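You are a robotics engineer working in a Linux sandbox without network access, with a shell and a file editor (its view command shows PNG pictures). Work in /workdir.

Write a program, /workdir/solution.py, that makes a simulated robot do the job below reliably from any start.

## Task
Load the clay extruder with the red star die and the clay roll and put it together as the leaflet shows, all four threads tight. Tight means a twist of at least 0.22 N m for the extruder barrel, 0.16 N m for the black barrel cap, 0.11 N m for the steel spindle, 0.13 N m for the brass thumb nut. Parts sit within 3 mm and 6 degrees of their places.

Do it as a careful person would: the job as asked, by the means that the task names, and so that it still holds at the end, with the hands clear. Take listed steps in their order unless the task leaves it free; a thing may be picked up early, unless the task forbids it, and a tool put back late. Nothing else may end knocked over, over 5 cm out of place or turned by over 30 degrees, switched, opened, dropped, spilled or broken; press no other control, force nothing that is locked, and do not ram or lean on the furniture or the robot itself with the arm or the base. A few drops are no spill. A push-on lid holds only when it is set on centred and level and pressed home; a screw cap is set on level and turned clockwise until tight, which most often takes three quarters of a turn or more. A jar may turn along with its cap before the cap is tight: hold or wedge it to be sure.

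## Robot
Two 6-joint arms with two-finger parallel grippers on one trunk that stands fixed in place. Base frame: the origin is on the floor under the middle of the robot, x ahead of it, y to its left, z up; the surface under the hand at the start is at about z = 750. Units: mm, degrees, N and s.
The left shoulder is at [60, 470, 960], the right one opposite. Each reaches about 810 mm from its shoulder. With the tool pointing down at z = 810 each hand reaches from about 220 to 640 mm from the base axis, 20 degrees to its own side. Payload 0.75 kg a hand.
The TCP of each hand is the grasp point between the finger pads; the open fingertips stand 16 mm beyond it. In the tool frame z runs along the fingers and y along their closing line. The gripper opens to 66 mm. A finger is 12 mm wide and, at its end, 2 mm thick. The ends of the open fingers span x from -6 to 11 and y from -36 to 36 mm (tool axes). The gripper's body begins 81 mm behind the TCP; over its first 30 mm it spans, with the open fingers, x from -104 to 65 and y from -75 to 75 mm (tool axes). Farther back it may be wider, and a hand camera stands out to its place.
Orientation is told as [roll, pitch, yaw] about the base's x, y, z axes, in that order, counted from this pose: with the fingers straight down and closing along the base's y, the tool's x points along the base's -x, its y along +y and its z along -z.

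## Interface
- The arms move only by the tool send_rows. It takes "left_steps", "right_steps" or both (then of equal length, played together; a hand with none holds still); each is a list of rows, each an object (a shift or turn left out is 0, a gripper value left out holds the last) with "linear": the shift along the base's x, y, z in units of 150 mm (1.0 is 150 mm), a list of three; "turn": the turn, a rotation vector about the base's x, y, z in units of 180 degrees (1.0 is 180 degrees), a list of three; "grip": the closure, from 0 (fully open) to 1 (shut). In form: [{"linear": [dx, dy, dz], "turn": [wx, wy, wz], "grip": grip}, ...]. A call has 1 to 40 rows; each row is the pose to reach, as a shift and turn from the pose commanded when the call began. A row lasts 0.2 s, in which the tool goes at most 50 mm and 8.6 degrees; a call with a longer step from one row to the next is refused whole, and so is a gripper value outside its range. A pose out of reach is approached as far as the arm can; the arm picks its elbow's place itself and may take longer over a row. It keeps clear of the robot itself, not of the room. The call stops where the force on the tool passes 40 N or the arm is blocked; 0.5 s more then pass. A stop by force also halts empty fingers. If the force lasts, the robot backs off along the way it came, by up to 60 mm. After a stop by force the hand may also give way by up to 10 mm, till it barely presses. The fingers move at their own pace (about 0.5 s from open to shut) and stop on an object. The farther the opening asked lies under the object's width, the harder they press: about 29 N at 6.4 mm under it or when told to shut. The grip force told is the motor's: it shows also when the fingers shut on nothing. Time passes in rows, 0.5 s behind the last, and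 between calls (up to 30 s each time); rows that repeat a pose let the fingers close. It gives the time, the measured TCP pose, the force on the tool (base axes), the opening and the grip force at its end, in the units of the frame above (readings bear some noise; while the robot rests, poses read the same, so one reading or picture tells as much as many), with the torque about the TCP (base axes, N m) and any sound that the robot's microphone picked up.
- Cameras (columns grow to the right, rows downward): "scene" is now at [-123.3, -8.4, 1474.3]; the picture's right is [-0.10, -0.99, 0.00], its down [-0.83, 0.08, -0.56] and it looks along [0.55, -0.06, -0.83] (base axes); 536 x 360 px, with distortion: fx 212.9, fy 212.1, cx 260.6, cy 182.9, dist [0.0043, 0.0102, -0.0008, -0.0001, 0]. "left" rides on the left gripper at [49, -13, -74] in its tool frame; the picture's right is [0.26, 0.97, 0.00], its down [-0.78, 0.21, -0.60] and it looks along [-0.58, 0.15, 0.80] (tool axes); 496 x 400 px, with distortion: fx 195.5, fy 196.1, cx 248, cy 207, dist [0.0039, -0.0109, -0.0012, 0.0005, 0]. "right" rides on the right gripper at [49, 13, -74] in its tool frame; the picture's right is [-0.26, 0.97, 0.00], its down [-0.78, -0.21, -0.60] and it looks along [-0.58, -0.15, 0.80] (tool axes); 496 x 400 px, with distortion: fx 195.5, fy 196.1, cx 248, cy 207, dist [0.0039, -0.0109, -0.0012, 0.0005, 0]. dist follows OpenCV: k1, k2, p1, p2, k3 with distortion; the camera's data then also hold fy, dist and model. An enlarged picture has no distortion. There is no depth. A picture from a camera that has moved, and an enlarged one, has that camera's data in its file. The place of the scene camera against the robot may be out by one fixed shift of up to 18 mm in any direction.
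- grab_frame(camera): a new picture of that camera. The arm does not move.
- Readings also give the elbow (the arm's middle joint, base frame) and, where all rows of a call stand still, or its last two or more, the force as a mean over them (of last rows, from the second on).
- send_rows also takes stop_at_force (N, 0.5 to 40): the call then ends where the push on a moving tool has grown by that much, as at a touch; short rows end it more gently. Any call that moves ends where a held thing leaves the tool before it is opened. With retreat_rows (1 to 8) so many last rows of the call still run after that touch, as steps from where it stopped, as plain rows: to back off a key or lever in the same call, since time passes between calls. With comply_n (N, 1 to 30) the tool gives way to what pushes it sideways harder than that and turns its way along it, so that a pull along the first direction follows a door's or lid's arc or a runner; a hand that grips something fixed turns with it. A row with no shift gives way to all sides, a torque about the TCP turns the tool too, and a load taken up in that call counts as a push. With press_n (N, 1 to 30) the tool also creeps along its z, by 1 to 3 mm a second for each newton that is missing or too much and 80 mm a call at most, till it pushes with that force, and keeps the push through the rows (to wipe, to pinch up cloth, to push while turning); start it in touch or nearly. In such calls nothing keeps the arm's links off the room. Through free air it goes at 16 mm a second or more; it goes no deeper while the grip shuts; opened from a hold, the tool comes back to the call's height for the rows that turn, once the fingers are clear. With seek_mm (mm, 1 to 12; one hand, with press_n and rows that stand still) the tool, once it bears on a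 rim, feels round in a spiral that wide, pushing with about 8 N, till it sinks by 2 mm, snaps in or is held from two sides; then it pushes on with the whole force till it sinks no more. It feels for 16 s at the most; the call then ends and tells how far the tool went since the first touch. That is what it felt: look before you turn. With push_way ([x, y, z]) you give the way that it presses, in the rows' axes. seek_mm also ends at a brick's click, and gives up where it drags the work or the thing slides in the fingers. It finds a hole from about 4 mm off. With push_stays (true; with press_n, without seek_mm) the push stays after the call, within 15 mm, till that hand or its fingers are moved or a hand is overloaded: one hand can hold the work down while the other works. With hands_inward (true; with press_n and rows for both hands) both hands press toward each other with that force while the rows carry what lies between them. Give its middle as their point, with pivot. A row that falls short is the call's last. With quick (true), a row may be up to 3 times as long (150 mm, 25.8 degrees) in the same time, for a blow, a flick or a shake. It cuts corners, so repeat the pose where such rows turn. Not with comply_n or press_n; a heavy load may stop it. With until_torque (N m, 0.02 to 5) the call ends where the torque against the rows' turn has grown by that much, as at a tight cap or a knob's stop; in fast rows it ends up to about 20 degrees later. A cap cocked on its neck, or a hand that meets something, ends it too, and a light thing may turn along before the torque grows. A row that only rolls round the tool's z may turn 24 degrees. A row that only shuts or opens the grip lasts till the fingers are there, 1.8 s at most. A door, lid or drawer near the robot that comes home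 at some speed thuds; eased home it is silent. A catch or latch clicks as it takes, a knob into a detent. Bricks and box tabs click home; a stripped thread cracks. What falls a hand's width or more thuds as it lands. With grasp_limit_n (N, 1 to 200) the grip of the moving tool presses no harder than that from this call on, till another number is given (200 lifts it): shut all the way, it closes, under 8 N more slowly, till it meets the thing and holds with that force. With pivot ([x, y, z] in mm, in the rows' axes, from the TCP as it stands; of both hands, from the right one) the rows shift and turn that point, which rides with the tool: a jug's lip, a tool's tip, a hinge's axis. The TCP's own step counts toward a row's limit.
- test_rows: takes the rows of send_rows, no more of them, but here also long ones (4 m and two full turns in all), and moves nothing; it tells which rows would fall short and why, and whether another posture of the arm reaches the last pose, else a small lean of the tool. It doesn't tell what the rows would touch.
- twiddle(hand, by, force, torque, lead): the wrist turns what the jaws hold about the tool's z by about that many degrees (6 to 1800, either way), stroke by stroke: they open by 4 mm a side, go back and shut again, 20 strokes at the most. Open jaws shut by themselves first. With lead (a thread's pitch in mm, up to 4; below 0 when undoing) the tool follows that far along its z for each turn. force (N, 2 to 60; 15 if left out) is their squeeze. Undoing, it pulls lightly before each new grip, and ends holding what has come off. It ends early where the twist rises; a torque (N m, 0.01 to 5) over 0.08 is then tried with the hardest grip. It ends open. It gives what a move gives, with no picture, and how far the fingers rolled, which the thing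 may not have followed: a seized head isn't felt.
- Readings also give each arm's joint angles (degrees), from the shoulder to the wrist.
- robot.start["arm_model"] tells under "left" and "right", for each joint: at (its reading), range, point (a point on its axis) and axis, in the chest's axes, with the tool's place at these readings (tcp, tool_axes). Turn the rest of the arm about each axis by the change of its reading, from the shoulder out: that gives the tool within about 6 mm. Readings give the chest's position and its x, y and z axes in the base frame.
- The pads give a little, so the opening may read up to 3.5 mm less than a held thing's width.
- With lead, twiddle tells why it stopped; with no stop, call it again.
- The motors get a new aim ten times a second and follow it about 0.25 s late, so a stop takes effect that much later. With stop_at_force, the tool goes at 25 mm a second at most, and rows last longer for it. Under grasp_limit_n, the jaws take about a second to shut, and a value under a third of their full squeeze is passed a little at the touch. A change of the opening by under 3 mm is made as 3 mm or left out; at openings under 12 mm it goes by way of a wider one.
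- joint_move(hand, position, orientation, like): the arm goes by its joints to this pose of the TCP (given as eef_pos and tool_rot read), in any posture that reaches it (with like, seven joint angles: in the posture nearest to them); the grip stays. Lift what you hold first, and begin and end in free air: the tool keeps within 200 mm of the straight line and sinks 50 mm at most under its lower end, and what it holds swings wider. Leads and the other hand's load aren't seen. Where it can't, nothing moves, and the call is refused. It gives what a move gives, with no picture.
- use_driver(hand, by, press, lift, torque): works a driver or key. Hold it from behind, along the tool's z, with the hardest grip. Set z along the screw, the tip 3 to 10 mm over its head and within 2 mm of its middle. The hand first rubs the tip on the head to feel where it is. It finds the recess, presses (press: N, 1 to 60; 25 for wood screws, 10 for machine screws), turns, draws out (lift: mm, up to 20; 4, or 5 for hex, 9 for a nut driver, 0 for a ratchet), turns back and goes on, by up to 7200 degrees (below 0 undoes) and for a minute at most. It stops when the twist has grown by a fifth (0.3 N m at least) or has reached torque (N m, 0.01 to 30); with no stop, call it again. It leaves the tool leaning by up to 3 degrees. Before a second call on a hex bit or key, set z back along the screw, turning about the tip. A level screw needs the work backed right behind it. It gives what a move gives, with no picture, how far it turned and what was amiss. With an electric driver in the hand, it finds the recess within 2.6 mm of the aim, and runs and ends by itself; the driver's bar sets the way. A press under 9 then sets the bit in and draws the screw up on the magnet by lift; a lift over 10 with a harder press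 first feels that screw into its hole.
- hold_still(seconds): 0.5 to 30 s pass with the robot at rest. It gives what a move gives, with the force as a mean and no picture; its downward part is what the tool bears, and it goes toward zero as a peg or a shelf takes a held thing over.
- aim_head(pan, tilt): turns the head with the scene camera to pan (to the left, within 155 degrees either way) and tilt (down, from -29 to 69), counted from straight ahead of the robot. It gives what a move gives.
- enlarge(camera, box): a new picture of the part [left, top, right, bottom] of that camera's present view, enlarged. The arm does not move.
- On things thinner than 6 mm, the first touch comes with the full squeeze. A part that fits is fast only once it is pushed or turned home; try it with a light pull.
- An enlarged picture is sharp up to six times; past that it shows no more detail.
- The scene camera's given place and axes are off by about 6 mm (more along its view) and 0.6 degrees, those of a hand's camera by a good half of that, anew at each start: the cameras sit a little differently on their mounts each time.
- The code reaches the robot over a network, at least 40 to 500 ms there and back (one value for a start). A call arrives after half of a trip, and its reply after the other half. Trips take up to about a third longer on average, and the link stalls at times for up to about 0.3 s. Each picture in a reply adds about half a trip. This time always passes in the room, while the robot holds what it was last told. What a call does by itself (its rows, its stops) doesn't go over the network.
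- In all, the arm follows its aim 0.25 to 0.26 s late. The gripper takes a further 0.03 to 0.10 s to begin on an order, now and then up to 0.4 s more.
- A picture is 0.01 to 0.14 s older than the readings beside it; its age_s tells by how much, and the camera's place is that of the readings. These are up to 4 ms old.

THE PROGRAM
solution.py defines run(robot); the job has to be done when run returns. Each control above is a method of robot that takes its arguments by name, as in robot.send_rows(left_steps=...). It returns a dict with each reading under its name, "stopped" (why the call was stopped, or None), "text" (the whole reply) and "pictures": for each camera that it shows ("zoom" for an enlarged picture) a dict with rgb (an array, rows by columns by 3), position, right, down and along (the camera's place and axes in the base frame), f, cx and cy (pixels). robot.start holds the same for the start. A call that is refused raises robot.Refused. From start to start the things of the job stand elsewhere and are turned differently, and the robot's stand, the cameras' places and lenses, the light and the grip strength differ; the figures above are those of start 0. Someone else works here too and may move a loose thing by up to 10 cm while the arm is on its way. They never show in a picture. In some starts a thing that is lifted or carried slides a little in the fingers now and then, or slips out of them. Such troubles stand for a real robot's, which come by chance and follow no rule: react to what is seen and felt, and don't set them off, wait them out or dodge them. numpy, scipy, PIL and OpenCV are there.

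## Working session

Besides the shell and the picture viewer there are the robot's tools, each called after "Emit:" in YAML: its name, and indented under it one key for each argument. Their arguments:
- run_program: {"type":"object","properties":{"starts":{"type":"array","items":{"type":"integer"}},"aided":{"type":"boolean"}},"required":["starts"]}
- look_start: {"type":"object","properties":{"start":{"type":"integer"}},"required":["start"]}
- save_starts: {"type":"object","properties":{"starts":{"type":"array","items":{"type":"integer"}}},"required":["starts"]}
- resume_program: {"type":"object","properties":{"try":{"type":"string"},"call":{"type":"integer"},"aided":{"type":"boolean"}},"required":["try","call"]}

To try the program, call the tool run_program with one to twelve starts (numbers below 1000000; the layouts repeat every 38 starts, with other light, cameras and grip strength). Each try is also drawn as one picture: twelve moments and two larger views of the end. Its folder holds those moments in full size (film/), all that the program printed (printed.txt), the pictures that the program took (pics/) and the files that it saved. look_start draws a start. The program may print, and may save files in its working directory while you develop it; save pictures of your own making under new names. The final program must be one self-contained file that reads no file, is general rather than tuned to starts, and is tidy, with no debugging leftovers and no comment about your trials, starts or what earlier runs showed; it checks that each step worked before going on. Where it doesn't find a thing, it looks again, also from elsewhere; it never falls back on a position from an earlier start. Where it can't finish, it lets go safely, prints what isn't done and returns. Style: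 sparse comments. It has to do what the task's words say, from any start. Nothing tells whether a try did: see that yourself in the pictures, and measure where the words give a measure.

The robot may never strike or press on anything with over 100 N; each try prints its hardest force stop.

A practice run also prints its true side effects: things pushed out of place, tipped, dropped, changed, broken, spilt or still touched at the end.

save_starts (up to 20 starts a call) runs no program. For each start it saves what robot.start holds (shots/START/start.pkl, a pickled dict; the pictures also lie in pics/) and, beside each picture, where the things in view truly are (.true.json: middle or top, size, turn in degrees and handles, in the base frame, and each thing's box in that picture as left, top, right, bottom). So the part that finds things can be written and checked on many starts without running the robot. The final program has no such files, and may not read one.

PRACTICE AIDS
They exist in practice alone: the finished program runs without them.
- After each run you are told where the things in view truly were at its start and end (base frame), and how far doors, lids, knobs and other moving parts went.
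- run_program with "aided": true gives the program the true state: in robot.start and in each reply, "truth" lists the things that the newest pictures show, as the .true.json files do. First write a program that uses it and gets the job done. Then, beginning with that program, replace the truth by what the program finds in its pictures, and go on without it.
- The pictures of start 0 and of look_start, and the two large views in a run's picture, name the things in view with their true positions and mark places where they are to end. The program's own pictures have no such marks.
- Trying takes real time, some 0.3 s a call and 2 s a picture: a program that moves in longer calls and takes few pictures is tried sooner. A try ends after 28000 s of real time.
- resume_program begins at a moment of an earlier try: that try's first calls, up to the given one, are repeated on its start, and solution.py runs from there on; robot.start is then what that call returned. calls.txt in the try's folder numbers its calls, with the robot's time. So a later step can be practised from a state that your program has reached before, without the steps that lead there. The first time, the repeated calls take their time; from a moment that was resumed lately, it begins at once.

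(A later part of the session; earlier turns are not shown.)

```bash
cd /workdir/dev; cat /tmp/col.py; cat par.sh; cat sum.sh; cat build.py; cat ed.py; cat lk.py
```

```text
__name__='x'
exec(open('/workdir/dev/bench.py').read())
ev=[]
def note(*a):
    if a[0]=='stop': ev.append(a[1])
for name,view,wood,room,built,true in cases('first'):
    sv=Survey(room,view,wood); o=[]
    for k in (STAND,BARREL,SPINDLE,SLIDE,CAP,PISTON,DIE,CLAY,HANDLE,YELLOW_DIE):
        if k not in true: o.append(' '*11); continue
        T=true[k]; skin=carry(T,k.shape.skin); uv=view.project(skin)[None]
        sc,T2=sv.judge(k,T)
        o.append(f"{k.name.split()[-1][:3]}{sc:.2f}/{view.sample(uv,sv.paints[k.colour]).mean():.2f}")
        if k is STAND: faces_back(view,[],T2)
    print(name[:11].ljust(11),wood.astype(int),np.round(tones(wood)[1:],2),f'{ev[-1]:.2f}',*o)
#!/bin/bash
export OMP_NUM_THREADS=1 OPENBLAS_NUM_THREADS=1
(python3 $1 "$2" 0 > /tmp/b0.txt 2>&1 &  python3 $1 "$2" 1 > /tmp/b1.txt 2>&1; wait); cat /tmp/b0.txt /tmp/b1.txt | sort -n
#!/bin/bash
# sum.sh RUNPREFIX : troubles and end line of every start
cd /workdir/runs; for d in $1_start*; do echo "== $d $(tail -1 $d/printed.txt | cut -c1-60)"; grep -E "TROUBLE" $d/log.txt | cut -c1-150 | sed 's/; the commanded.*one//' | head -${N:-12}; done
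import sys,glob,os,re
d=os.path.dirname(os.path.abspath(__file__))
src=''.join(open(f).read() for f in sorted(glob.glob(d+'/src/*.py')))
if sys.argv[1:]==['--final']:
    src=re.sub(r'(?m)^ *note\(.*\n','',src); assert 'note(' not in src and 'truth' not in src
else:
    src+=''.join('\n'+open(d+'/'+f).read() for f in sys.argv[1:])
compile(src,'solution.py','exec')
open(d+'/../solution.py','w').write(src)
def edit(p,*pairs):
    p='/workdir/dev/src/'+p; s=open(p).read()
    for a,b in pairs:
        if isinstance(a,tuple):
            i=s.index(a[0]); j=s.index(a[1],i) if a[1] else len(s); s=s[:i]+b+s[j:]
        else:
            assert s.count(a)==1,(p,a,s.count(a)); s=s.replace(a,b)
    open(p,'w').write(s)
exec(open('/workdir/dev/dv.py').read()); exec(open('/workdir/dev/dev.py').read())
import glob,collections,re
note=lambda *a:None
def dumps(pat='035_*',kind=None):
    for f in sorted(glob.glob(f'/workdir/runs/{pat}/v*.pkl')):
        if kind is None or glob.glob(f[:-4]+'_'+kind+'.jpg'): yield f
def short(f): p=f.split('/'); return p[-2].replace('_start','s')[3:]+'v'+p[-1][1:4]
def path(n,run='035'): s,v=n[1:].split('v'); return f'/workdir/runs/{run}_start{s}/v{int(v):03d}.pkl'
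class D:
    def __init__(s,f):
        s.f=f; s.name=short(f); s.view,s.screens,s.kind,s.by,s.across,s.axes,s.finds,s.places=load(f); s.look=Look(s.view,s.screens,s.across,s.axes)
        s.support,s.T=max([f[4:] for f in s.finds],key=first) if s.finds else (0,None)
def show(items,cols=5,scale=0.6,out='/tmp/m1.png'):
    """items: (view,[(shape,T)],screens,label)"""
    ims=[]
    for v,it,sc,label in items:
        im=overlay(v,it,screens=sc)[...,::-1].copy()
        im=cv2.resize(im,(int(496*scale),int(496*scale*items[0][0].size[1]/items[0][0].size[0])),interpolation=cv2.INTER_AREA)
        cv2.putText(im,label,(3,13),0,0.42,(0,0,0),3); cv2.putText(im,label,(3,13),0,0.42,(255,255,255),1); ims.append(im)
    while len(ims)%cols: ims.append(0*ims[0])
    cv2.imwrite(out,np.vstack([np.hstack(ims[i:i+cols]) for i in range(0,len(ims),cols)]))
```

```bash
cd /workdir/dev; rm -f s0??.pkl v0??_survey.jpg; cat src/00_core.py src/10_robot.py
```

```text
"""Loads and assembles the clay extruder. Lengths are in mm, angles in degrees."""
import contextlib
import copy
import functools
import itertools

import cv2
import numpy as np
from scipy.ndimage import gaussian_filter1d
from scipy.optimize import least_squares
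from scipy.sparse.csgraph import dijkstra
from scipy.spatial import ConvexHull
from scipy.spatial.transform import Rotation

TABLE_Z, BOARD_Z = 750.0, 760.0
BOARD_HALF = np.array([160.0, 400.0])
UP = np.array([0.0, 0.0, 1.0])


class Trouble(Exception):
    """A step did not work."""


def retrying(action, arguments):
    """Calls the action with one argument after the other till it works."""
    for argument in arguments:
        try:
            return action(argument)
        except (Trouble, ValueError, IndexError) as trouble:
            note("TROUBLE", trouble)
            last = trouble
    raise Trouble(last)


def first(pair):
    return pair[0]


# ---------------------------------------------------------------- geometry

def pose(at=(0, 0, 0), turn=(0, 0, 0)):
    T = np.eye(4)
    T[:3, :3] = cv2.Rodrigues(np.radians(np.array(turn, float)))[0]
    T[:3, 3] = at
    return T


def shift(x=0.0, y=0.0, z=0.0):
    return pose((x, y, z))


def spin(axis, angle):
    """Turn about the x (0), y (1) or z (2) axis; the angle may be an array."""
    a = np.radians(angle)
    T = np.zeros(np.shape(a) + (4, 4))
    i, j = (axis + 1) % 3, (axis + 2) % 3
    T[..., 3, 3] = T[..., axis, axis] = 1
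    T[..., i, i] = T[..., j, j] = np.cos(a)
    T[..., j, i] = np.sin(a)
    T[..., i, j] = -np.sin(a)
    return T


def inv(T):
    return np.linalg.inv(T)


def carry(T, points):
    return np.asarray(points, float) @ T[:3, :3].T + T[:3, 3]


def turn_between(A, B):
    return Rotation.from_matrix(B[:3, :3] @ A[:3, :3].T).as_rotvec(degrees=True)


def nudged(T, by=(0, 0, 0), turn=(0, 0, 0), about=None):
    """T turned about a point (its own origin by default) and shifted, in base axes."""
    about = T[:3, 3] if about is None else np.asarray(about, float)
    return pose(about + by, turn) @ pose(-about) @ T


def norm(v):
    return np.linalg.norm(v, axis=-1)


def unit(v):
    return v / np.maximum(norm(v), 1e-9)[..., None]


def wrap(angle, period=360.0):
    return (angle + period / 2) % period - period / 2


def angle_between(a, b):
    return np.degrees(np.arccos(np.clip(np.sum(unit(a) * unit(b), -1), -1, 1)))


def turn_onto(a, b):
    return unit(np.cross(a, b)) * angle_between(a, b)


def heading(v):
    return np.degrees(np.arctan2(v[1], v[0]))


# ---------------------------------------------------------------- arm kinematics

TOOL_DOWN = spin(1, 180.0)
UPPER, CRANK, FOREARM, HAND = 300.0, 60.0, 300.0, 199.6
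JOINT_LOW = np.array([-175.0, -104, 2, -175, -105, -175])
JOINT_HIGH = np.array([175.0, 70, 178, 175, 126, 175])


def shoulder(side):
    return np.array([60.0, 470.0 * side, 960.0])


def links(side, q):
    """Frames at the shoulder, elbow, wrist and TCP."""
    q = np.moveaxis(np.asarray(q, float), -1, 0)
    upper = pose(shoulder(side)) @ spin(2, -side * q[0]) @ spin(1, q[1])
    elbow = upper @ shift(CRANK, 0, UPPER) @ spin(1, q[2])
    wrist = elbow @ shift(z=FOREARM) @ spin(2, -side * q[3]) @ spin(1, q[4])
    return upper, elbow, wrist, wrist @ spin(2, -side * q[5]) @ shift(z=HAND)


def forward(side, q):
    return links(side, q)[3]


def inverse(side, T):
    """Both wrist postures for each pose, shape (..., 2, 6); NaN where out of reach."""
    d = T[..., :3, 3] - HAND * T[..., :3, 2] - shoulder(side)
    upper, crank = np.hypot(CRANK, UPPER), np.degrees(np.arctan2(CRANK, UPPER))
    cos = (norm(d) ** 2 - upper ** 2 - FOREARM ** 2) / (2 * upper * FOREARM)
    bend = np.arccos(np.clip(cos, -1, 1))
    swing = np.degrees(np.arctan2(d[..., 1], d[..., 0]))
    lean = np.degrees(np.arctan2(norm(d[..., :2]), d[..., 2])
                      - np.arctan2(FOREARM * np.sin(bend), upper + FOREARM * np.cos(bend)))
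    bend = np.degrees(bend)
    M = spin(1, -lean - bend) @ spin(2, -swing) @ T
    roll = np.degrees(np.arctan2(M[..., 1, 2], M[..., 0, 2]))
    pitch = np.degrees(np.arccos(np.clip(M[..., 2, 2], -1, 1)))
    twist = np.degrees(np.arctan2(M[..., 2, 1], -M[..., 2, 0]))
    q = np.stack([np.stack([-side * swing, lean - crank, bend + crank, wrap(-side * roll + flip),
                            sign * pitch, wrap(-side * twist + flip)], -1)
                  for sign, flip in ((1, 0), (-1, 180))], -2)
    return np.where((np.abs(cos) <= 1)[..., None, None], q, np.nan)


def nearest_posture(side, T, near):
    both = near + wrap(inverse(side, T) - near)
    return both[np.argmin(np.abs(both - near).sum(-1))]


def droop(side, q):
    """How far the joints give under the arm's own weight."""
    _, elbow, wrist, tool = links(side, q)
    out = unit((wrist[:3, 3] - shoulder(side)) * [1, 1, 0])
    e, w, t = ((T[:3, 3] - shoulder(side)) @ out for T in (elbow, wrist, tool @ shift(z=-120)))
    return np.array([0, 1.33 * (e + t) + 0.7 * w, 0.66 * (w - e) + 1.25 * (t - e), 0, 0, 0]) / 1000


# ---------------------------------------------------------------- robot

class Link:
    """Passes calls to the robot and keeps the newest readings."""

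    def __init__(self, robot):
        self.robot = robot
        self.state = dict(robot.start)

    def call(self, name, **arguments):
        try:
            reply = getattr(self.robot, name)(**arguments)
        except self.robot.Refused as refusal:
            raise Trouble(f"{name} was refused: {refusal}") from refusal
        self.state.update(reply)
        return reply

    def shoot(self, camera, box=None):
        if box is None:
            return self.call("grab_frame", camera=camera)["pictures"][camera]
        return self.call("enlarge", camera=camera, box=[int(v) for v in box])["pictures"]["zoom"]


class View:
    """A picture with its lens and its place."""

    def __init__(self, shot):
        self.rgb = np.ascontiguousarray(shot["rgb"][..., :3])
        self.size = np.array(self.rgb.shape[1::-1])
        self.focal = np.array([shot["f"], shot.get("fy", shot["f"])], float)
        self.centre = np.array([shot["cx"], shot["cy"]], float)
        self.dist = shot.get("dist")
        u, _, v = np.linalg.svd(np.stack([shot["right"], shot["down"], shot["along"]], 1))
        self.told = pose(shot["position"])
        self.told[:3, :3] = u @ v
        self.pose = self.told

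    @property
    def eye(self):
        return self.pose[:3, 3]

    def project(self, points):
        d = (np.asarray(points, float) - self.eye) @ self.pose[:3, :3]
        xy = d[..., :2] / np.maximum(d[..., 2:], 1e-3)
        if self.dist is not None:
            k1, k2, p1, p2, k3 = self.dist
            x, y = np.moveaxis(np.clip(xy, -3, 3), -1, 0)
            r = x * x + y * y
            gain = r * (k1 + r * (k2 + r * k3))
            bent = np.stack([x * gain + 2 * p1 * x * y + p2 * (r + 2 * x * x),
                             y * gain + 2 * p2 * x * y + p1 * (r + 2 * y * y)], -1)
            xy = xy + bent * (r < 4)[..., None]
        return xy * self.focal + self.centre

    def ray(self, uv):
        """The way that a pixel looks, leaving distortion aside."""
        return self.pose[:3, :3] @ np.r_[(uv - self.centre) / self.focal, 1]

    def margin(self, uv):
        return np.minimum(uv, self.size - 1 - uv).min(-1)

    def sample(self, uv, image=None):
        grid = np.clip(uv, -9, 9999).astype(np.float32)
        image = self.rgb if image is None else image
        return cv2.remap(image, grid[..., 0], grid[..., 1], cv2.INTER_LINEAR, borderMode=cv2.BORDER_REPLICATE)


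class Camera:
    """Wide and enlarged pictures of one camera."""

    def __init__(self, link, name):
        self.link, self.name = link, name
        self.lens = View(link.robot.start["pictures"][name])

    def wide(self):
        self.lens = View(self.link.shoot(self.name))
        self.lens.pose = self.camera_now()
        return copy.copy(self.lens)

    def close_up(self, points, most=6.0):
        """An enlarged picture that takes in these points, or None if they are out of view."""
        self.lens.pose = self.camera_now()
        uv, size = self.lens.project(points), self.lens.size
        low, high = np.clip(uv.min(0), 0, size), np.clip(uv.max(0), 0, size)
        if (high - low).min() < 2:
            return None
        half = size / 2 * np.clip(((high - low) / size).max(), 1 / most, 0.8)
        middle = np.clip((low + high) / 2, half, size - half)
        view = View(self.link.shoot(self.name, np.r_[middle - half, middle + half]))
        view.pose = self.camera_now()
        return view


class Head(Camera):
    def __init__(self, link):
        super().__init__(link, "scene")
        self.correction = np.eye(4)

    def camera_now(self):
        return self.correction @ self.lens.told


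class Arm(Camera):
    """One arm with its camera. Poses and joint angles are true ones: the readings plus fitted errors."""

    LEAST_STEP = np.array([0.04, 0.06, 0.08, 0.03, 0.03, 0.1])
    FRICTION = np.array([0.25, 0.27, 0.17, 0.08, 0.08, 0.15])
    ERROR_SPREAD = np.array([2, 1, 1, 4, 4, 4, 0.4, 0.4, 0.4, 4, 4, 4, 12, 12, 5, 0.8])
    OPEN = 66.0

    def __init__(self, link, name):
        super().__init__(link, name)
        self.side = 1 if name == "left" else -1
        self.mount = inv(self.told_pose()) @ self.lens.told
        self.errors = np.zeros(16)
        self.sightings = []
        self.slack, self.bias = np.zeros(6), np.zeros(6)
        self.aim = self.told_pose()
        self.held = None
        self.home = inverse(self.side, shift(300, 470 * self.side, 1040) @ TOOL_DOWN)[0]
        self.trail = [self.home]

    def reading(self, what):
        return np.array(self.link.state[f"{self.name}_{what}"], float)

    def told_pose(self):
        T = pose(self.reading("eef_pos"))
        T[:3, :3] = Rotation.from_euler("xyz", self.reading("tool_rot"), degrees=True).as_matrix()
        return T @ TOOL_DOWN

    def told_joints(self):
        near = np.delete(self.reading("joint angles"), 2)
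        q = nearest_posture(self.side, self.told_pose(), near)
        return near if np.isnan(q).any() else q

    @property
    def joints(self):
        return self.told_joints() + self.errors[:6]

    @property
    def tool(self):
        return self.tool_at(self.joints)

    @property
    def width(self):
        return float(self.reading("gripper_width"))

    @property
    def parked(self):
        return np.abs(self.joints - self.home).max() < 8

    @property
    def carried(self):
        """The pose of what the hand holds."""
        return self.tool @ inv(self.held.tool)

    def load(self):
        """Points of what the hand holds, in the tool frame."""
        if self.held is None:
            return None
        shape = self.held.kind.shape
        return carry(inv(self.held.tool), np.r_[shape.corners, shape.edges[::4, :3]])

    def base(self, errors=None):
        errors = self.errors if errors is None else errors
        return nudged(np.eye(4), errors[12:15], (0, 0, errors[15]), about=shoulder(self.side))

    def tool_at(self, q):
        return self.base() @ forward(self.side, q)

    def postures(self, T):
        return inverse(self.side, inv(self.base()) @ T)

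    def posture_near(self, T, near):
        return nearest_posture(self.side, inv(self.base()) @ T, near)

    def camera_at(self, told_joints, errors):
        tool = self.base(errors) @ forward(self.side, told_joints + errors[:6])
        return tool @ nudged(self.mount, errors[9:12], errors[6:9])

    def camera_now(self):
        return self.camera_at(self.told_joints(), self.errors)

    def learn(self, seen, weight):
        """Fits joint offsets, camera mount and base shift to the places where the camera found itself."""
        self.sightings.append((self.told_joints(), seen, weight))
        joints, places, weights = (np.array(column) for column in zip(*self.sightings))

        def misfit(errors):
            T = self.camera_at(joints, errors)
            turn = Rotation.from_matrix(places[:, :3, :3] @ T[:, :3, :3].transpose(0, 2, 1))
            gap = np.c_[turn.as_rotvec(degrees=True), places[:, :3, 3] - T[:, :3, 3]]
            return np.r_[np.einsum("nij,nj->ni", weights, gap).ravel(), errors / self.ERROR_SPREAD]

        self.errors = least_squares(misfit, self.errors, loss="soft_l1", f_scale=2.0).x

    def command(self, told, slack):
        """The joint commands under which the arm rests there, each joint led by its friction."""
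        sag = droop(self.side, told)
        return told - sag + (self.FRICTION + 0.37 * np.abs(sag)) * slack + self.bias

    def strain(self):
        """How far each joint's command lies beyond the one that would just hold it where it is."""
        told = self.told_joints()
        return np.nan_to_num(nearest_posture(self.side, self.aim, told) - self.command(told, self.slack))

    def follow(self, path, **options):
        """Plays joint waypoints; a plain number among them is an opening for the fingers."""
        at, slack, last = self.told_joints(), np.zeros(6), self.aim
        rows = []
        for q in path:
            if np.isscalar(q):
                rows += [(last, {"grip": float(np.clip(1 - q / self.OPEN, 0, 1))})] * 2
                continue
            q = q - self.errors[:6]
            moves = np.abs(q - at) > self.LEAST_STEP
            slack, at = np.where(moves, np.sign(q - at), slack), np.where(moves, q, at)
            T = forward(self.side, self.command(at, slack))
            gap, turn = T[:3, 3] - last[:3, 3], turn_between(last, T)
            count = int(max(norm(gap) / 45, norm(turn) / 8.4)) + 1
            rows += [(nudged(last, gap * k / count, turn * k / count), {}) for k in range(1, count + 1)]
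            last, self.slack = T, slack
        for batch in np.array_split(np.arange(len(rows)), (len(rows) + 39) // 40):
            origin, self.aim = self.aim, rows[batch[-1]][0]
            steps = [{"linear": list((T[:3, 3] - origin[:3, 3]) / 150), "turn": list(turn_between(origin, T) / 180), **grip}
                     for T, grip in (rows[k] for k in batch)]
            self.check(self.link.call("send_rows", **{f"{self.name}_steps": steps}, **options))

    def check(self, reply):
        if reply["stopped"]:
            self.aim, self.slack = forward(self.side, self.command(self.told_joints(), 0)), np.zeros(6)
            raise Trouble(f"the {self.name} arm: {reply['stopped']}")

    def relax(self):
        """Stops pushing on whatever the hand touches."""
        self.follow([self.joints] * 2)

    def line_path(self, T, q, step, about=None):
        """Joint waypoints that carry a point of the tool straight to where pose T puts it."""
        here = self.tool_at(q)
        about = np.zeros(3) if about is None else about
        start = carry(here, about)
        gap, turn = carry(T, about) - start, turn_between(here, T)
        count = int(np.ceil(max(norm(gap) / step, norm(turn) / 5, 1)))
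        path = []
        for part in np.arange(1, count + 1) / count:
            q = self.posture_near(nudged(here, gap * part, turn * part, start), q)
            if np.isnan(q).any():
                raise Trouble(f"the {self.name} arm cannot reach that far")
            path.append(q)
        return path

    def line(self, T, step=20.0):
        self.follow(self.line_path(T, self.joints, step))

    def settle(self, T, within, tip=(0, 0, 0), upright=0.2):
        """Brings a point of the tool to its place by as few joints as will do; the height counts less."""
        scale = np.diag([1, 1, upright])
        for _ in range(5):
            q = self.joints

            def gap(joints):
                now = self.tool_at(joints)
                return np.r_[scale @ (carry(T, tip) - carry(now, tip)), 0.7 * turn_between(now, T)]

            left = gap(q)
            if norm(left) < within:
                break
            J = np.array([left - gap(q + 0.1 * d) for d in np.eye(6)]).T / 0.1
            for free in ([3, 4, 5], [0, 3, 4, 5], [0, 2, 3, 4, 5], [0, 1, 2, 3, 4, 5]):
                A = J[:, free]
                step = np.zeros(6)
                step[free] = np.linalg.solve(A.T @ A + 0.01 * np.eye(len(free)), A.T @ left)
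                if norm(left - J @ step) < 0.7 * within:
                    break
            count = int(np.ceil(max(norm(left[:3]) / 15, norm(left[3:]) / 3)))
            path = [q + step * k / count for k in range(1, count + 1)]
            self.follow(path + path[-1:])
            note("   settle", left[:3], step, self.joints - q, self.bias)
            self.bias = np.clip(self.bias + 0.3 * self.strain() * np.abs(self.slack), -0.8, 0.8)
        return norm(scale @ (carry(T, tip) - carry(self.tool, tip)))

    def swing(self, q, halvings=4):
        """Goes to a posture by the joints, in pieces if need be."""
        start, told = self.told_joints(), q - self.errors[:6]
        where = forward(self.side, np.linspace(start, told, 13))[:, :3, 3]
        bulge = norm(where - np.linspace(where[0], where[-1], 13)).max()
        if not halvings or (bulge < 170 and where[:, 2].min() > where[[0, -1], 2].min() - 35):
            slack = np.where(np.abs(told - start) > 0.5, np.sign(told - start), 0)
            self.bias *= 0.7
            T = forward(self.side, self.command(told, slack)) @ TOOL_DOWN
            try:
                reply = self.link.call(
                    "joint_move", hand=self.name, position=list(T[:3, 3]), like=list(np.insert(told, 2, 0.0)),
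                    orientation=list(Rotation.from_matrix(T[:3, :3]).as_euler("xyz", degrees=True)))
            except Trouble:
                if not halvings:
                    raise
            else:
                self.slack, self.aim = slack, T @ TOOL_DOWN
                return self.check(reply)
        between = (self.joints + q) / 2
        between[4] = np.copysign(max(abs(between[4]), 8), between[4])
        self.swing(between, halvings - 1)
        self.swing(q, halvings - 1)

    def grip(self, width, **options):
        self.follow([width], **options)

    def rest(self, seconds=0.5):
        self.check(self.link.call("hold_still", seconds=seconds))
```

```bash
cd /workdir/dev; cat src/40_parts.py src/50_room.py; cat bench.py
```

```text
# ---------------------------------------------------------------- the parts, each with z up as assembled

class Grip:
    """The fingers close along the part's y, on its point (x, 0, height), and their tips reach beyond that point."""

    def __init__(self, width, height, reach, pitch, x=0.0, cost=0.0, frame=np.eye(4), play=16):
        self.width, self.pitch, self.cost = width, pitch, cost
        self.opening = min(Arm.OPEN, width + play)
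        self.kind = None
        self.tool = (frame @ shift(x, 0, height) @ spin(1, pitch) @ TOOL_DOWN
                     @ shift(-2.5 * abs(np.sin(np.radians(pitch))), 0, reach - FINGER_TIP))

    def measured(self, tool, place):
        """This grip as it has come out."""
        grip = copy.copy(self)
        grip.tool = inv(place) @ tool
        return grip

    def fits(self, width):
        return abs(width - self.width + 1.2) < 2.8


class Kind:
    """A part. Rests are the tilts at which it can lie; spare grips serve only to move it to a handier spot."""

    def __init__(self, name, shape, colour, rests, grips=(), spare=(), period=0, squeeze=200.0):
        self.name, self.shape, self.colour = name, shape, colour
        self.grips, self.spare = [*grips, *spare], spare
        self.period, self.squeeze = period, squeeze
        self.rests = [self.resting(tilt) for tilt in rests]
        self.turns = spin(2, np.arange(0, 360, period or 15))
        for grip in self.grips:
            grip.kind = self

    def lyings(self, spot, rests):
        """Poses with the middle at that spot, turned every way."""
        turns = [spin(2, yaw) @ rest for rest in rests for yaw in (
            [0] if self.upright(rest) else np.arange(0, self.period or 360, 6))]
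        return [pose(spot - carry(T, self.shape.middle)) @ T for T in turns]

    def distance(self, A, B):
        return norm(carry(A, self.shape.middle) - carry(B, self.shape.middle))

    def upright(self, T):
        """Whether this is a round thing that stands on an end."""
        return abs(T[2, 2]) > 0.99 and not self.period

    def resting(self, tilt):
        T = spin(1, tilt) @ pose(-self.shape.middle)
        return shift(z=-carry(T, self.shape.corners)[:, 2].min()) @ T


def grips(width, height, reach, pitches, cost=0.0, x=0.0, best=0):
    """A fan of grips; leaning ones sit higher, so that the fingertips stay level."""
    return [Grip(width, height + 3 * abs(np.sin(np.radians(2 * pitch))), reach, pitch, x,
                 cost + abs(abs(pitch) - best) / 30) for pitch in pitches]


FINGER_TIP = 16.0
FROM_ABOVE = (0, -15, 15, -28, 28, -40, -52)
LEANING = (-28, -40, -52)
ACROSS = (-90, 90, -75, 75, -60, 60, -105, 105, -120, 120)
SLANTING = (-45, 45, -135, 135)
FROM_BELOW = (180, 160, -160, 135, -135)

STAND = Kind("stand", Shape(
    [(20, 62, 74), (7, 12, 52, 49), (7, 12, 52, -49)],
    [(-79.6, 79.6, -60, 60, 0, 12), (-59.7, 59.7, -28, 28, 52, 62), (28, 34, -40.5, 40.5, 12, 17),
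     (-34, -28, -40.5, 40.5, 12, 17), (-34, 34, 40.5, 46, 12, 19.5)],
    [circle(11.7, 74), circle(10.2, 72.5)], 2), "green", [0], period=360)
DIE = Kind("red star die", Shape([(18.6, 8, 18), (9.6, 0, 8)]), "red", [0, 180, 90, 42],
           grips(37, 14, 5, FROM_ABOVE) + grips(37, 13, 7, ACROSS + FROM_BELOW, 2, best=90))
BARREL = Kind("barrel", Shape([(26, 0, 26), (18, 26, 92)], marks=[circle(20.9, 0), circle(14.7, 92)]), "grey",
              [97, 0, 180], grips(36, 50, 10, ACROSS, best=80) + grips(36, 72, 10, ACROSS, 0.7, best=80)
              + grips(36, 78, 10, FROM_ABOVE, 0.5) + grips(36, 66, 5, SLANTING + (-90, 90), 3, best=90))
CLAY = Kind("clay roll", Shape([(13.9, 2, 54), (12, 0, 56)], marks=[circle(12, 0), circle(12, 56)], rims=False),
            "clay", [0, 90], grips(28, 48, 6, FROM_ABOVE) + grips(28, 38, 8, ACROSS, 1, best=75), squeeze=4.0)
PISTON = Kind("piston", Shape([(14.5, 0, 12), (7, 12, 24)]), "brass", [0, 90, 112, 180],
              grips(14, 19, 5, (0, -15, 15, 28)) + grips(14, 19.5, 5, LEANING, x=2.5)
              + grips(29, 7, 7, ACROSS + FROM_BELOW, 2, best=90))
CAP = Kind("barrel cap", Shape([(23.9, 0, 33), (10.9, 33, 40)], marks=[circle(6.8, 40), circle(18.8, 0)], rounding=0.8), "black",
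           [0, 90, 180], grips(48, 22, 9, FROM_ABOVE) + grips(48, 18, 10, ACROSS + FROM_BELOW, 2, best=90))
SPINDLE = Kind("spindle", Shape([(4.5, 0, 37), (14.9, 37, 49), (5.6, 49, 59), (2.9, 59, 72)]), "grey", [90, -90],
               grips(30, 43, 8, ACROSS + SLANTING, best=75),
               grips(30, 43, 8, (-38, 38, -142, 142), 2, best=75) + grips(9, 27, 6, (-90, 90, -65, 65, -115, 115), 7, best=90)
               + [Grip(12, 12, 3, 0, cost=2, frame=shift(z=43) @ spin(0, side), play=30) for side in (-90, 90)])
HANDLE = Kind("handle bar", Shape([], [(-55, 55, -11, 11, 0, 12.3)], [rectangle(-5.4, 5.4, -5.4, 5.4, 12.3)], 1.2),
              "orange", [0], [grip for pitches, cost, x in (
                  ((0, -15, 15, 28, 34), 0, 0), ((-28,), 1, 0), ((28, 34), 1.5, -18), ((34,), 3, -32), ((-40,), 4, -18),
                  ((-40, -52), 6, -32), ((-52,), 9, -42)) for grip in grips(22, 7, 5, pitches, cost, x)], period=180)
NUT = Kind("thumb nut", Shape([(13.2, 0, 13)], marks=[circle(3.2, 13), circle(3.2, 0)]), "brass", [0, 90],
           grips(27, 7.5, 5, FROM_ABOVE) + grips(27, 6.5, 7, ACROSS, 2, best=90))
SLIDE = Kind("catch slide", Shape([], [(-55.2, 55.2, -27, 27, 0, 16.3)], [rectangle(-51.2, 51.2, -23, 23, 16)], 2.4),
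             "white", [0], grips(54, 10.5, 5, LEANING, x=-46), grips(54, 9, 5, FROM_ABOVE), period=180)
BLUE_DIE = Kind("blue die", DIE.shape, "blue", [0])
YELLOW_DIE = Kind("yellow die", DIE.shape, "yellow", [0])
BRIDGE = Solid([STAND.shape.pieces[k] for k in (0, 1, 2, 4)])
SQUARE_CORNERS, SQUARE_EDGES = tapered_square((4.9, 49), (4.9, 58), (3.1, 60.6))
SQUARE = detail(Solid([SQUARE_CORNERS, drum_corners(2.9, 59, 72)]), Shape([], [(-5, 5, -5, 5, 49, 61)], SQUARE_EDGES, rims=False))
LOOKALIKES = {PISTON: NUT, NUT: PISTON}
LOOSE = (SLIDE, HANDLE, BLUE_DIE, YELLOW_DIE, DIE, CLAY, CAP, BARREL, NUT, PISTON, SPINDLE)


# ---------------------------------------------------------------- what is in the way

def loft(near, far):
    """Corners between two rectangles, each (x0, x1, y0, y1, z)."""
    return np.array([[(x, y, r[4]) for x in r[:2] for y in r[2:4]] for r in (near, far)], float).reshape(8, 3)


def lattice(corners, step):
    """Points over the faces of a loft."""
    box = corners.reshape(2, 2, 2, 3)
    counts = [int(norm(np.diff(box, axis=k)).max() / step) + 2 for k in range(3)]
    t = np.stack(np.meshgrid(*(np.linspace(0, 1, n) for n in counts)), -1).reshape(-1, 3)
    t = t[((t == 0) | (t == 1)).any(1)]
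    a, b, c = (np.c_[1 - t[:, k], t[:, k]] for k in range(3))
    return np.einsum("ni,nj,nk,ijkd->nd", a, b, c, box)


FINGER_CUTS = (-3.5, 8.5, 0, 2, 16), (-11, 19, 1.5, 13, -30), (-13, 27, 4, 24, -42), (-19, 40, 7, 25, -81)
FINGER_LOFTS = [loft(near, far) for near, far in zip(FINGER_CUTS, FINGER_CUTS[1:])]
BODY_LOFTS = [loft((-30, 35, -75, 75, -81), (-30, 35, -75, 75, -125)), loft((-106, -30, -32, 32, -81), (-114, -30, -34, 34, -155)),
              loft((35, 66, -35, 35, -66), (35, 70, -35, 35, -115)), loft((-40, 40, -42, 42, -125), (-35, 35, -35, 35, -235))]
FINGERS = [Solid([corners * [1, side, 1] for corners in FINGER_LOFTS]) for side in (1, -1)]
BODY = Solid(BODY_LOFTS)
FINGER_POINTS = np.concatenate([lattice(corners, step) for corners, step in zip(FINGER_LOFTS, (9, 20, 22))])
BODY_POINTS = np.concatenate([lattice(corners, 30) for corners in BODY_LOFTS])
FOREARM_SOLID = Solid([block_corners(-32, 32, -32, 32, -30, FOREARM)])
PLATFORM = Solid([block_corners(-360, 126, -700, 700, -360, -123)])
LEAFLET_FOOT = Shape(blocks=[(0, 2, -210, 210, 0, 45)])
LEAFLET = Solid([loft((-6, 200, -218, 218, 0), (122, 200, -218, 218, 272))])


def finger_screens(tool, width):
    return [(finger, tool @ shift(y=side * width / 2)) for finger, side in zip(FINGERS, (1, -1))]


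def hand_points(width):
    """Points over the gripper in the tool frame, and the room that each needs."""
    finger = FINGER_POINTS + [0, width / 2, 0]
    points = np.r_[finger, finger * [1, -1, 1], BODY_POINTS]
    return points, np.minimum(0.08 * (FINGER_TIP - points[:, 2]), 10)


class Room:
    """The furniture and the places of the things."""

    def __init__(self, frame, arms):
        self.frame, self.arms = frame, arms
        self.ground = [(Solid([block_corners(-200, 900, -900, 900, -90, TABLE_Z - BOARD_Z)]), frame),
                       (Solid([block_corners(-160, 160, -400, 400, -20, 0)]), frame)]
        self.fixed = [(Solid([drum_corners(13, 0, 16)]), frame @ shift(100, -260))]
        self.places = {}

    def terraces(self):
        """The raised flats on which things can lie, each the pose of its top and its half sizes."""
        stand = [(self.places[STAND] @ shift(z=12), (77, 57))] if STAND in self.places else []
        return [(self.frame, BOARD_HALF)] + stand

    def clearance(self, shape, T, moves=np.zeros((1, 3))):
        """How high a thing hovers after each of the moves."""
        points = carry(T, np.r_[shape.edges[::2, :3], shape.corners]) + moves[:, None]
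        floor = np.full(points.shape[:2], TABLE_Z)
        for top, half in self.terraces():
            floor[(np.abs(carry(inv(top), points)[..., :2]) < half).all(-1)] = top[2, 3]
        return (points[..., 2] - floor).min(1)

    def over_edge(self, point, within):
        """The way down from a terrace, if its edge is that near."""
        for top, half in self.terraces():
            local = carry(inv(top), point)[:2]
            beyond = np.abs(local) - half
            axis = beyond.argmax()
            if abs(beyond[axis]) < within:
                return np.sign(local[axis]) * top[:3, axis]
        return None

    def tipped(self, poses, spot, within, tilts):
        """These poses tipped over an edge near the spot."""
        outward = self.over_edge(spot, within)
        if outward is None:
            return []
        return [nudged(T, turn=np.cross(UP, outward) * tilt, about=spot) for T in poses for tilt in tilts]

    def things(self, but=()):
        return [(kind.shape, T) for kind, T in self.places.items() if kind not in but]

    def obstacles(self, arm, but=(), parked=False):
        left, right = (carry(each.base(), shoulder(each.side)) for each in self.arms)
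        platform = pose((left + right) / 2, (0, 0, heading(left - right) - 90))
        solids = self.ground + self.fixed + self.things(but) + [(PLATFORM, platform)]
        for other in self.arms:
            if other is not arm and not parked:
                solids += finger_screens(other.tool, other.width) + [(BODY, other.tool)]
                solids.append((FOREARM_SOLID, other.base() @ links(other.side, other.joints)[1]))
        return solids

    @staticmethod
    def gaps(points, needs, solids, most=30.0):
        """The least room to spare for each set of points."""
        spare = np.full(points.shape[:-1], most)
        for solid, T in solids:
            local = carry(inv(T), points)
            near = ((local > solid.corners.min(0) - most) & (local < solid.corners.max(0) + most)).all(-1)
            if near.any():
                spare[near] = np.minimum(spare[near], solid.gap(local[near]))
        return (spare - needs).min(-1)

    def arm_gaps(self, arm, q, width, solids, load=None):
        _, elbow, wrist, tool = (arm.base() @ T for T in links(arm.side, np.atleast_2d(q)))
        points, needs = hand_points(width)
        if load is not None:
            points, needs = np.r_[points, load], np.r_[needs, np.zeros(len(load))]
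        points = np.einsum("nij,pj->npi", tool[:, :3, :3], points) + tool[:, None, :3, 3]
        forearm = np.stack([wrist[:, :3, 3] * (1 - t) + elbow[:, :3, 3] * t for t in (0.2, 0.4, 0.6)], 1)
        return np.minimum(self.gaps(points, needs, solids), self.gaps(forearm, 30.0, solids, 60.0))

    def passable(self, arm, a, b, ends, margin):
        """Whether the arm can swing from a to b; it may pass closer to things near the ends of its whole way."""
        q = np.r_[ends, np.linspace(a, b, int(np.max(np.abs(b - a) / [1.5, 1.5, 1.5, 4, 4, 7])) + 2)]
        gaps, where = self.arm_gaps(arm, q, arm.width, self.obstacles(arm), arm.load()), forward(arm.side, q)[:, :3, 3]
        wanted = np.minimum(*(gaps[k] - 1.5 + margin / 140 * norm(where - where[k]) for k in (0, 1)))
        return (gaps >= np.minimum(wanted, margin)).all()

    def route(self, arm, goal):
        """Postures by which the arm gets there without touching anything."""
        ends = np.array([arm.joints, goal])
        if self.passable(arm, *ends, ends, 14):
            return [goal]
        stops = np.array([q for end in (*ends, ends.mean(0)) for q in self.postures_above(arm, end)])
        stops = np.concatenate([stops, arm.trail[-6:]] + [np.c_[stops[:, :3], np.tile(end[3:], (len(stops), 1))] for end in ends])
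        stops = np.r_[ends, np.unique(stops[within_limits(stops) & (np.abs(stops[:, 4]) > 5)], axis=0)]
        gaps = self.arm_gaps(arm, stops, arm.width, self.obstacles(arm), arm.load())
        for margin in (14, 6):
            free = stops[gaps >= min(gaps[:2].min(), margin)]
            way = shortest_way(np.abs(free[:, None] - free) @ [3, 3, 3, 1, 1, 0.5] + 40,
                               lambda a, b: self.passable(arm, free[a], free[b], ends, margin))
            if way:
                return free[way]
        raise Trouble(f"no free way for the {arm.name} arm")

    @staticmethod
    def postures_above(arm, q):
        tool = arm.tool_at(q)
        back = unit((shoulder(arm.side) - tool[:3, 3]) * [1, 1, 0])
        for lift in (8, 18, 32):
            yield q - [0, lift, 0, 0, 0, 0]
        for up, away, aside in ((50, 0, 0), (50, 60, 0), (120, 30, 0), (130, 130, 0), (230, 80, 0), (40, 40, 80), (40, 40, -80)):
            yield arm.posture_near(nudged(tool, up * UP + away * back + aside * np.cross(UP, back)), q)
        yield np.r_[q[0], arm.home[1:]]


def shortest_way(lengths, passable):
    """The nodes that lead from node 0 to node 1; an edge is tested only when it is needed."""
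    checked = set()
    for _ in range(500):
        distances, nexts = dijkstra(lengths, indices=1, return_predecessors=True)
        if np.isinf(distances[0]):
            break
        way = [0]
        while way[-1] != 1:
            way.append(nexts[way[-1]])
        for a, b in zip(way, way[1:]):
            if (a, b) not in checked and not passable(a, b):
                lengths[a, b] = lengths[b, a] = np.inf
                break
            checked.add((a, b))
        else:
            return way[1:]
    return None


def within_limits(q, margin=3.0):
    with np.errstate(invalid="ignore"):
        return ((q > JOINT_LOW + margin) & (q < JOINT_HIGH - margin)).all(-1)
exec(open('/workdir/dev/dv.py').read()); exec(open('/workdir/dev/dev.py').read())
import glob,json
note=lambda *a:None
def cases(which='*'):
    """(name, view, wood, room, built, true places)"""
    for f in sorted(glob.glob('/workdir/runs/012_start*/tiles.pkl')):
        name=f.split('/')[3]
        if which not in('*','first') and which not in name: continue
        s=int(f.split('start')[1].split('/')[0]); st=load(f); link=st[0]; board=[x for x in st if isinstance(x,Board)][0]
        for g in glob.glob(f'/workdir/shots/{s}/pics/*.true.json'):
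            T=json.load(open(g))
            for t in (T if isinstance(T,list) else T['things']): link.truth.setdefault(t['name'],t)
        view=top_view(board.tiles,board.frame)
        yield name,view,np.median(view.rgb[250:550,300:1060][woody(view.rgb[250:550,300:1060])],0),Room(board.frame,()),[],{k:true_place(link,board,k) for k in NAMES if NAMES[k] in link.truth}
    for f in sorted(glob.glob('/workdir/runs/0[3-9]*/s0*.pkl')+glob.glob('/workdir/runs/[1-9]*/s0*.pkl')):
        name=f[14:-4]
        if which=='first' and not name.endswith('s000') or which not in('*','first') and which not in name: continue
        try: d,wood,frame,fixed,places,built,truth_=load(f)
        except Exception as e: continue
        view=object.__new__(View); view.__dict__.update(d); room=Room(frame,()); room.fixed=[x for x in fixed if x[0].radius<400 or x[0] is LEAFLET]; room.places=places
        link=type('L',(),{'truth':truth_}); board=type('B',(),{'frame':frame})
        if truth_: yield name,view,wood,room,built,{k:true_place(link,board,k) for k in NAMES if NAMES[k] in truth_}
def run_case(view,wood,room,built,true):
    sv=Survey(room,view,wood); out={}
    if not built:
        sv.find_leaflet(); sc,T=sv.find(STAND)[:2]; out[STAND]=(sc,T); sv.explain(STAND.shape,T)
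    for k in built: sv.explain(k.shape,room.places[k])
    room.places={}
    scores={}
    global note
    note=lambda tag,k,sc,T:scores.__setitem__(k,sc)
    for k,T in sv.find_all([k for k in LOOSE if k not in built],0.3).items(): out[k]=(scores[k],T)
    return sv,out
if __name__=='__main__':
  for n,(name,view,wood,room,built,true) in enumerate(cases(sys.argv[1])):
    if len(sys.argv)>2 and n%2!=int(sys.argv[2]): continue
    t0=time.time(); sv,out=run_case(view,wood,room,built,true); o=[]
    for k in [STAND]*(not built)+[k for k in LOOSE if k not in built]:
        nm=k.name.split()[-1][:3] if 'die' not in k.name else k.name[:3]
        if k not in out: o.append(nm+'MISS'); continue
        sc,T=out[k]; e=norm(carry(T,k.shape.middle)-carry(true[k],k.shape.middle)) if k in true else 0
        if e>4 or sc<0.7: o.append(f"{nm}{sc:.2f}"+(f"[{e:.0f}]" if e>4 else ''))
    print(name,*o,f"{time.time()-t0:.0f}s",flush=True)
```

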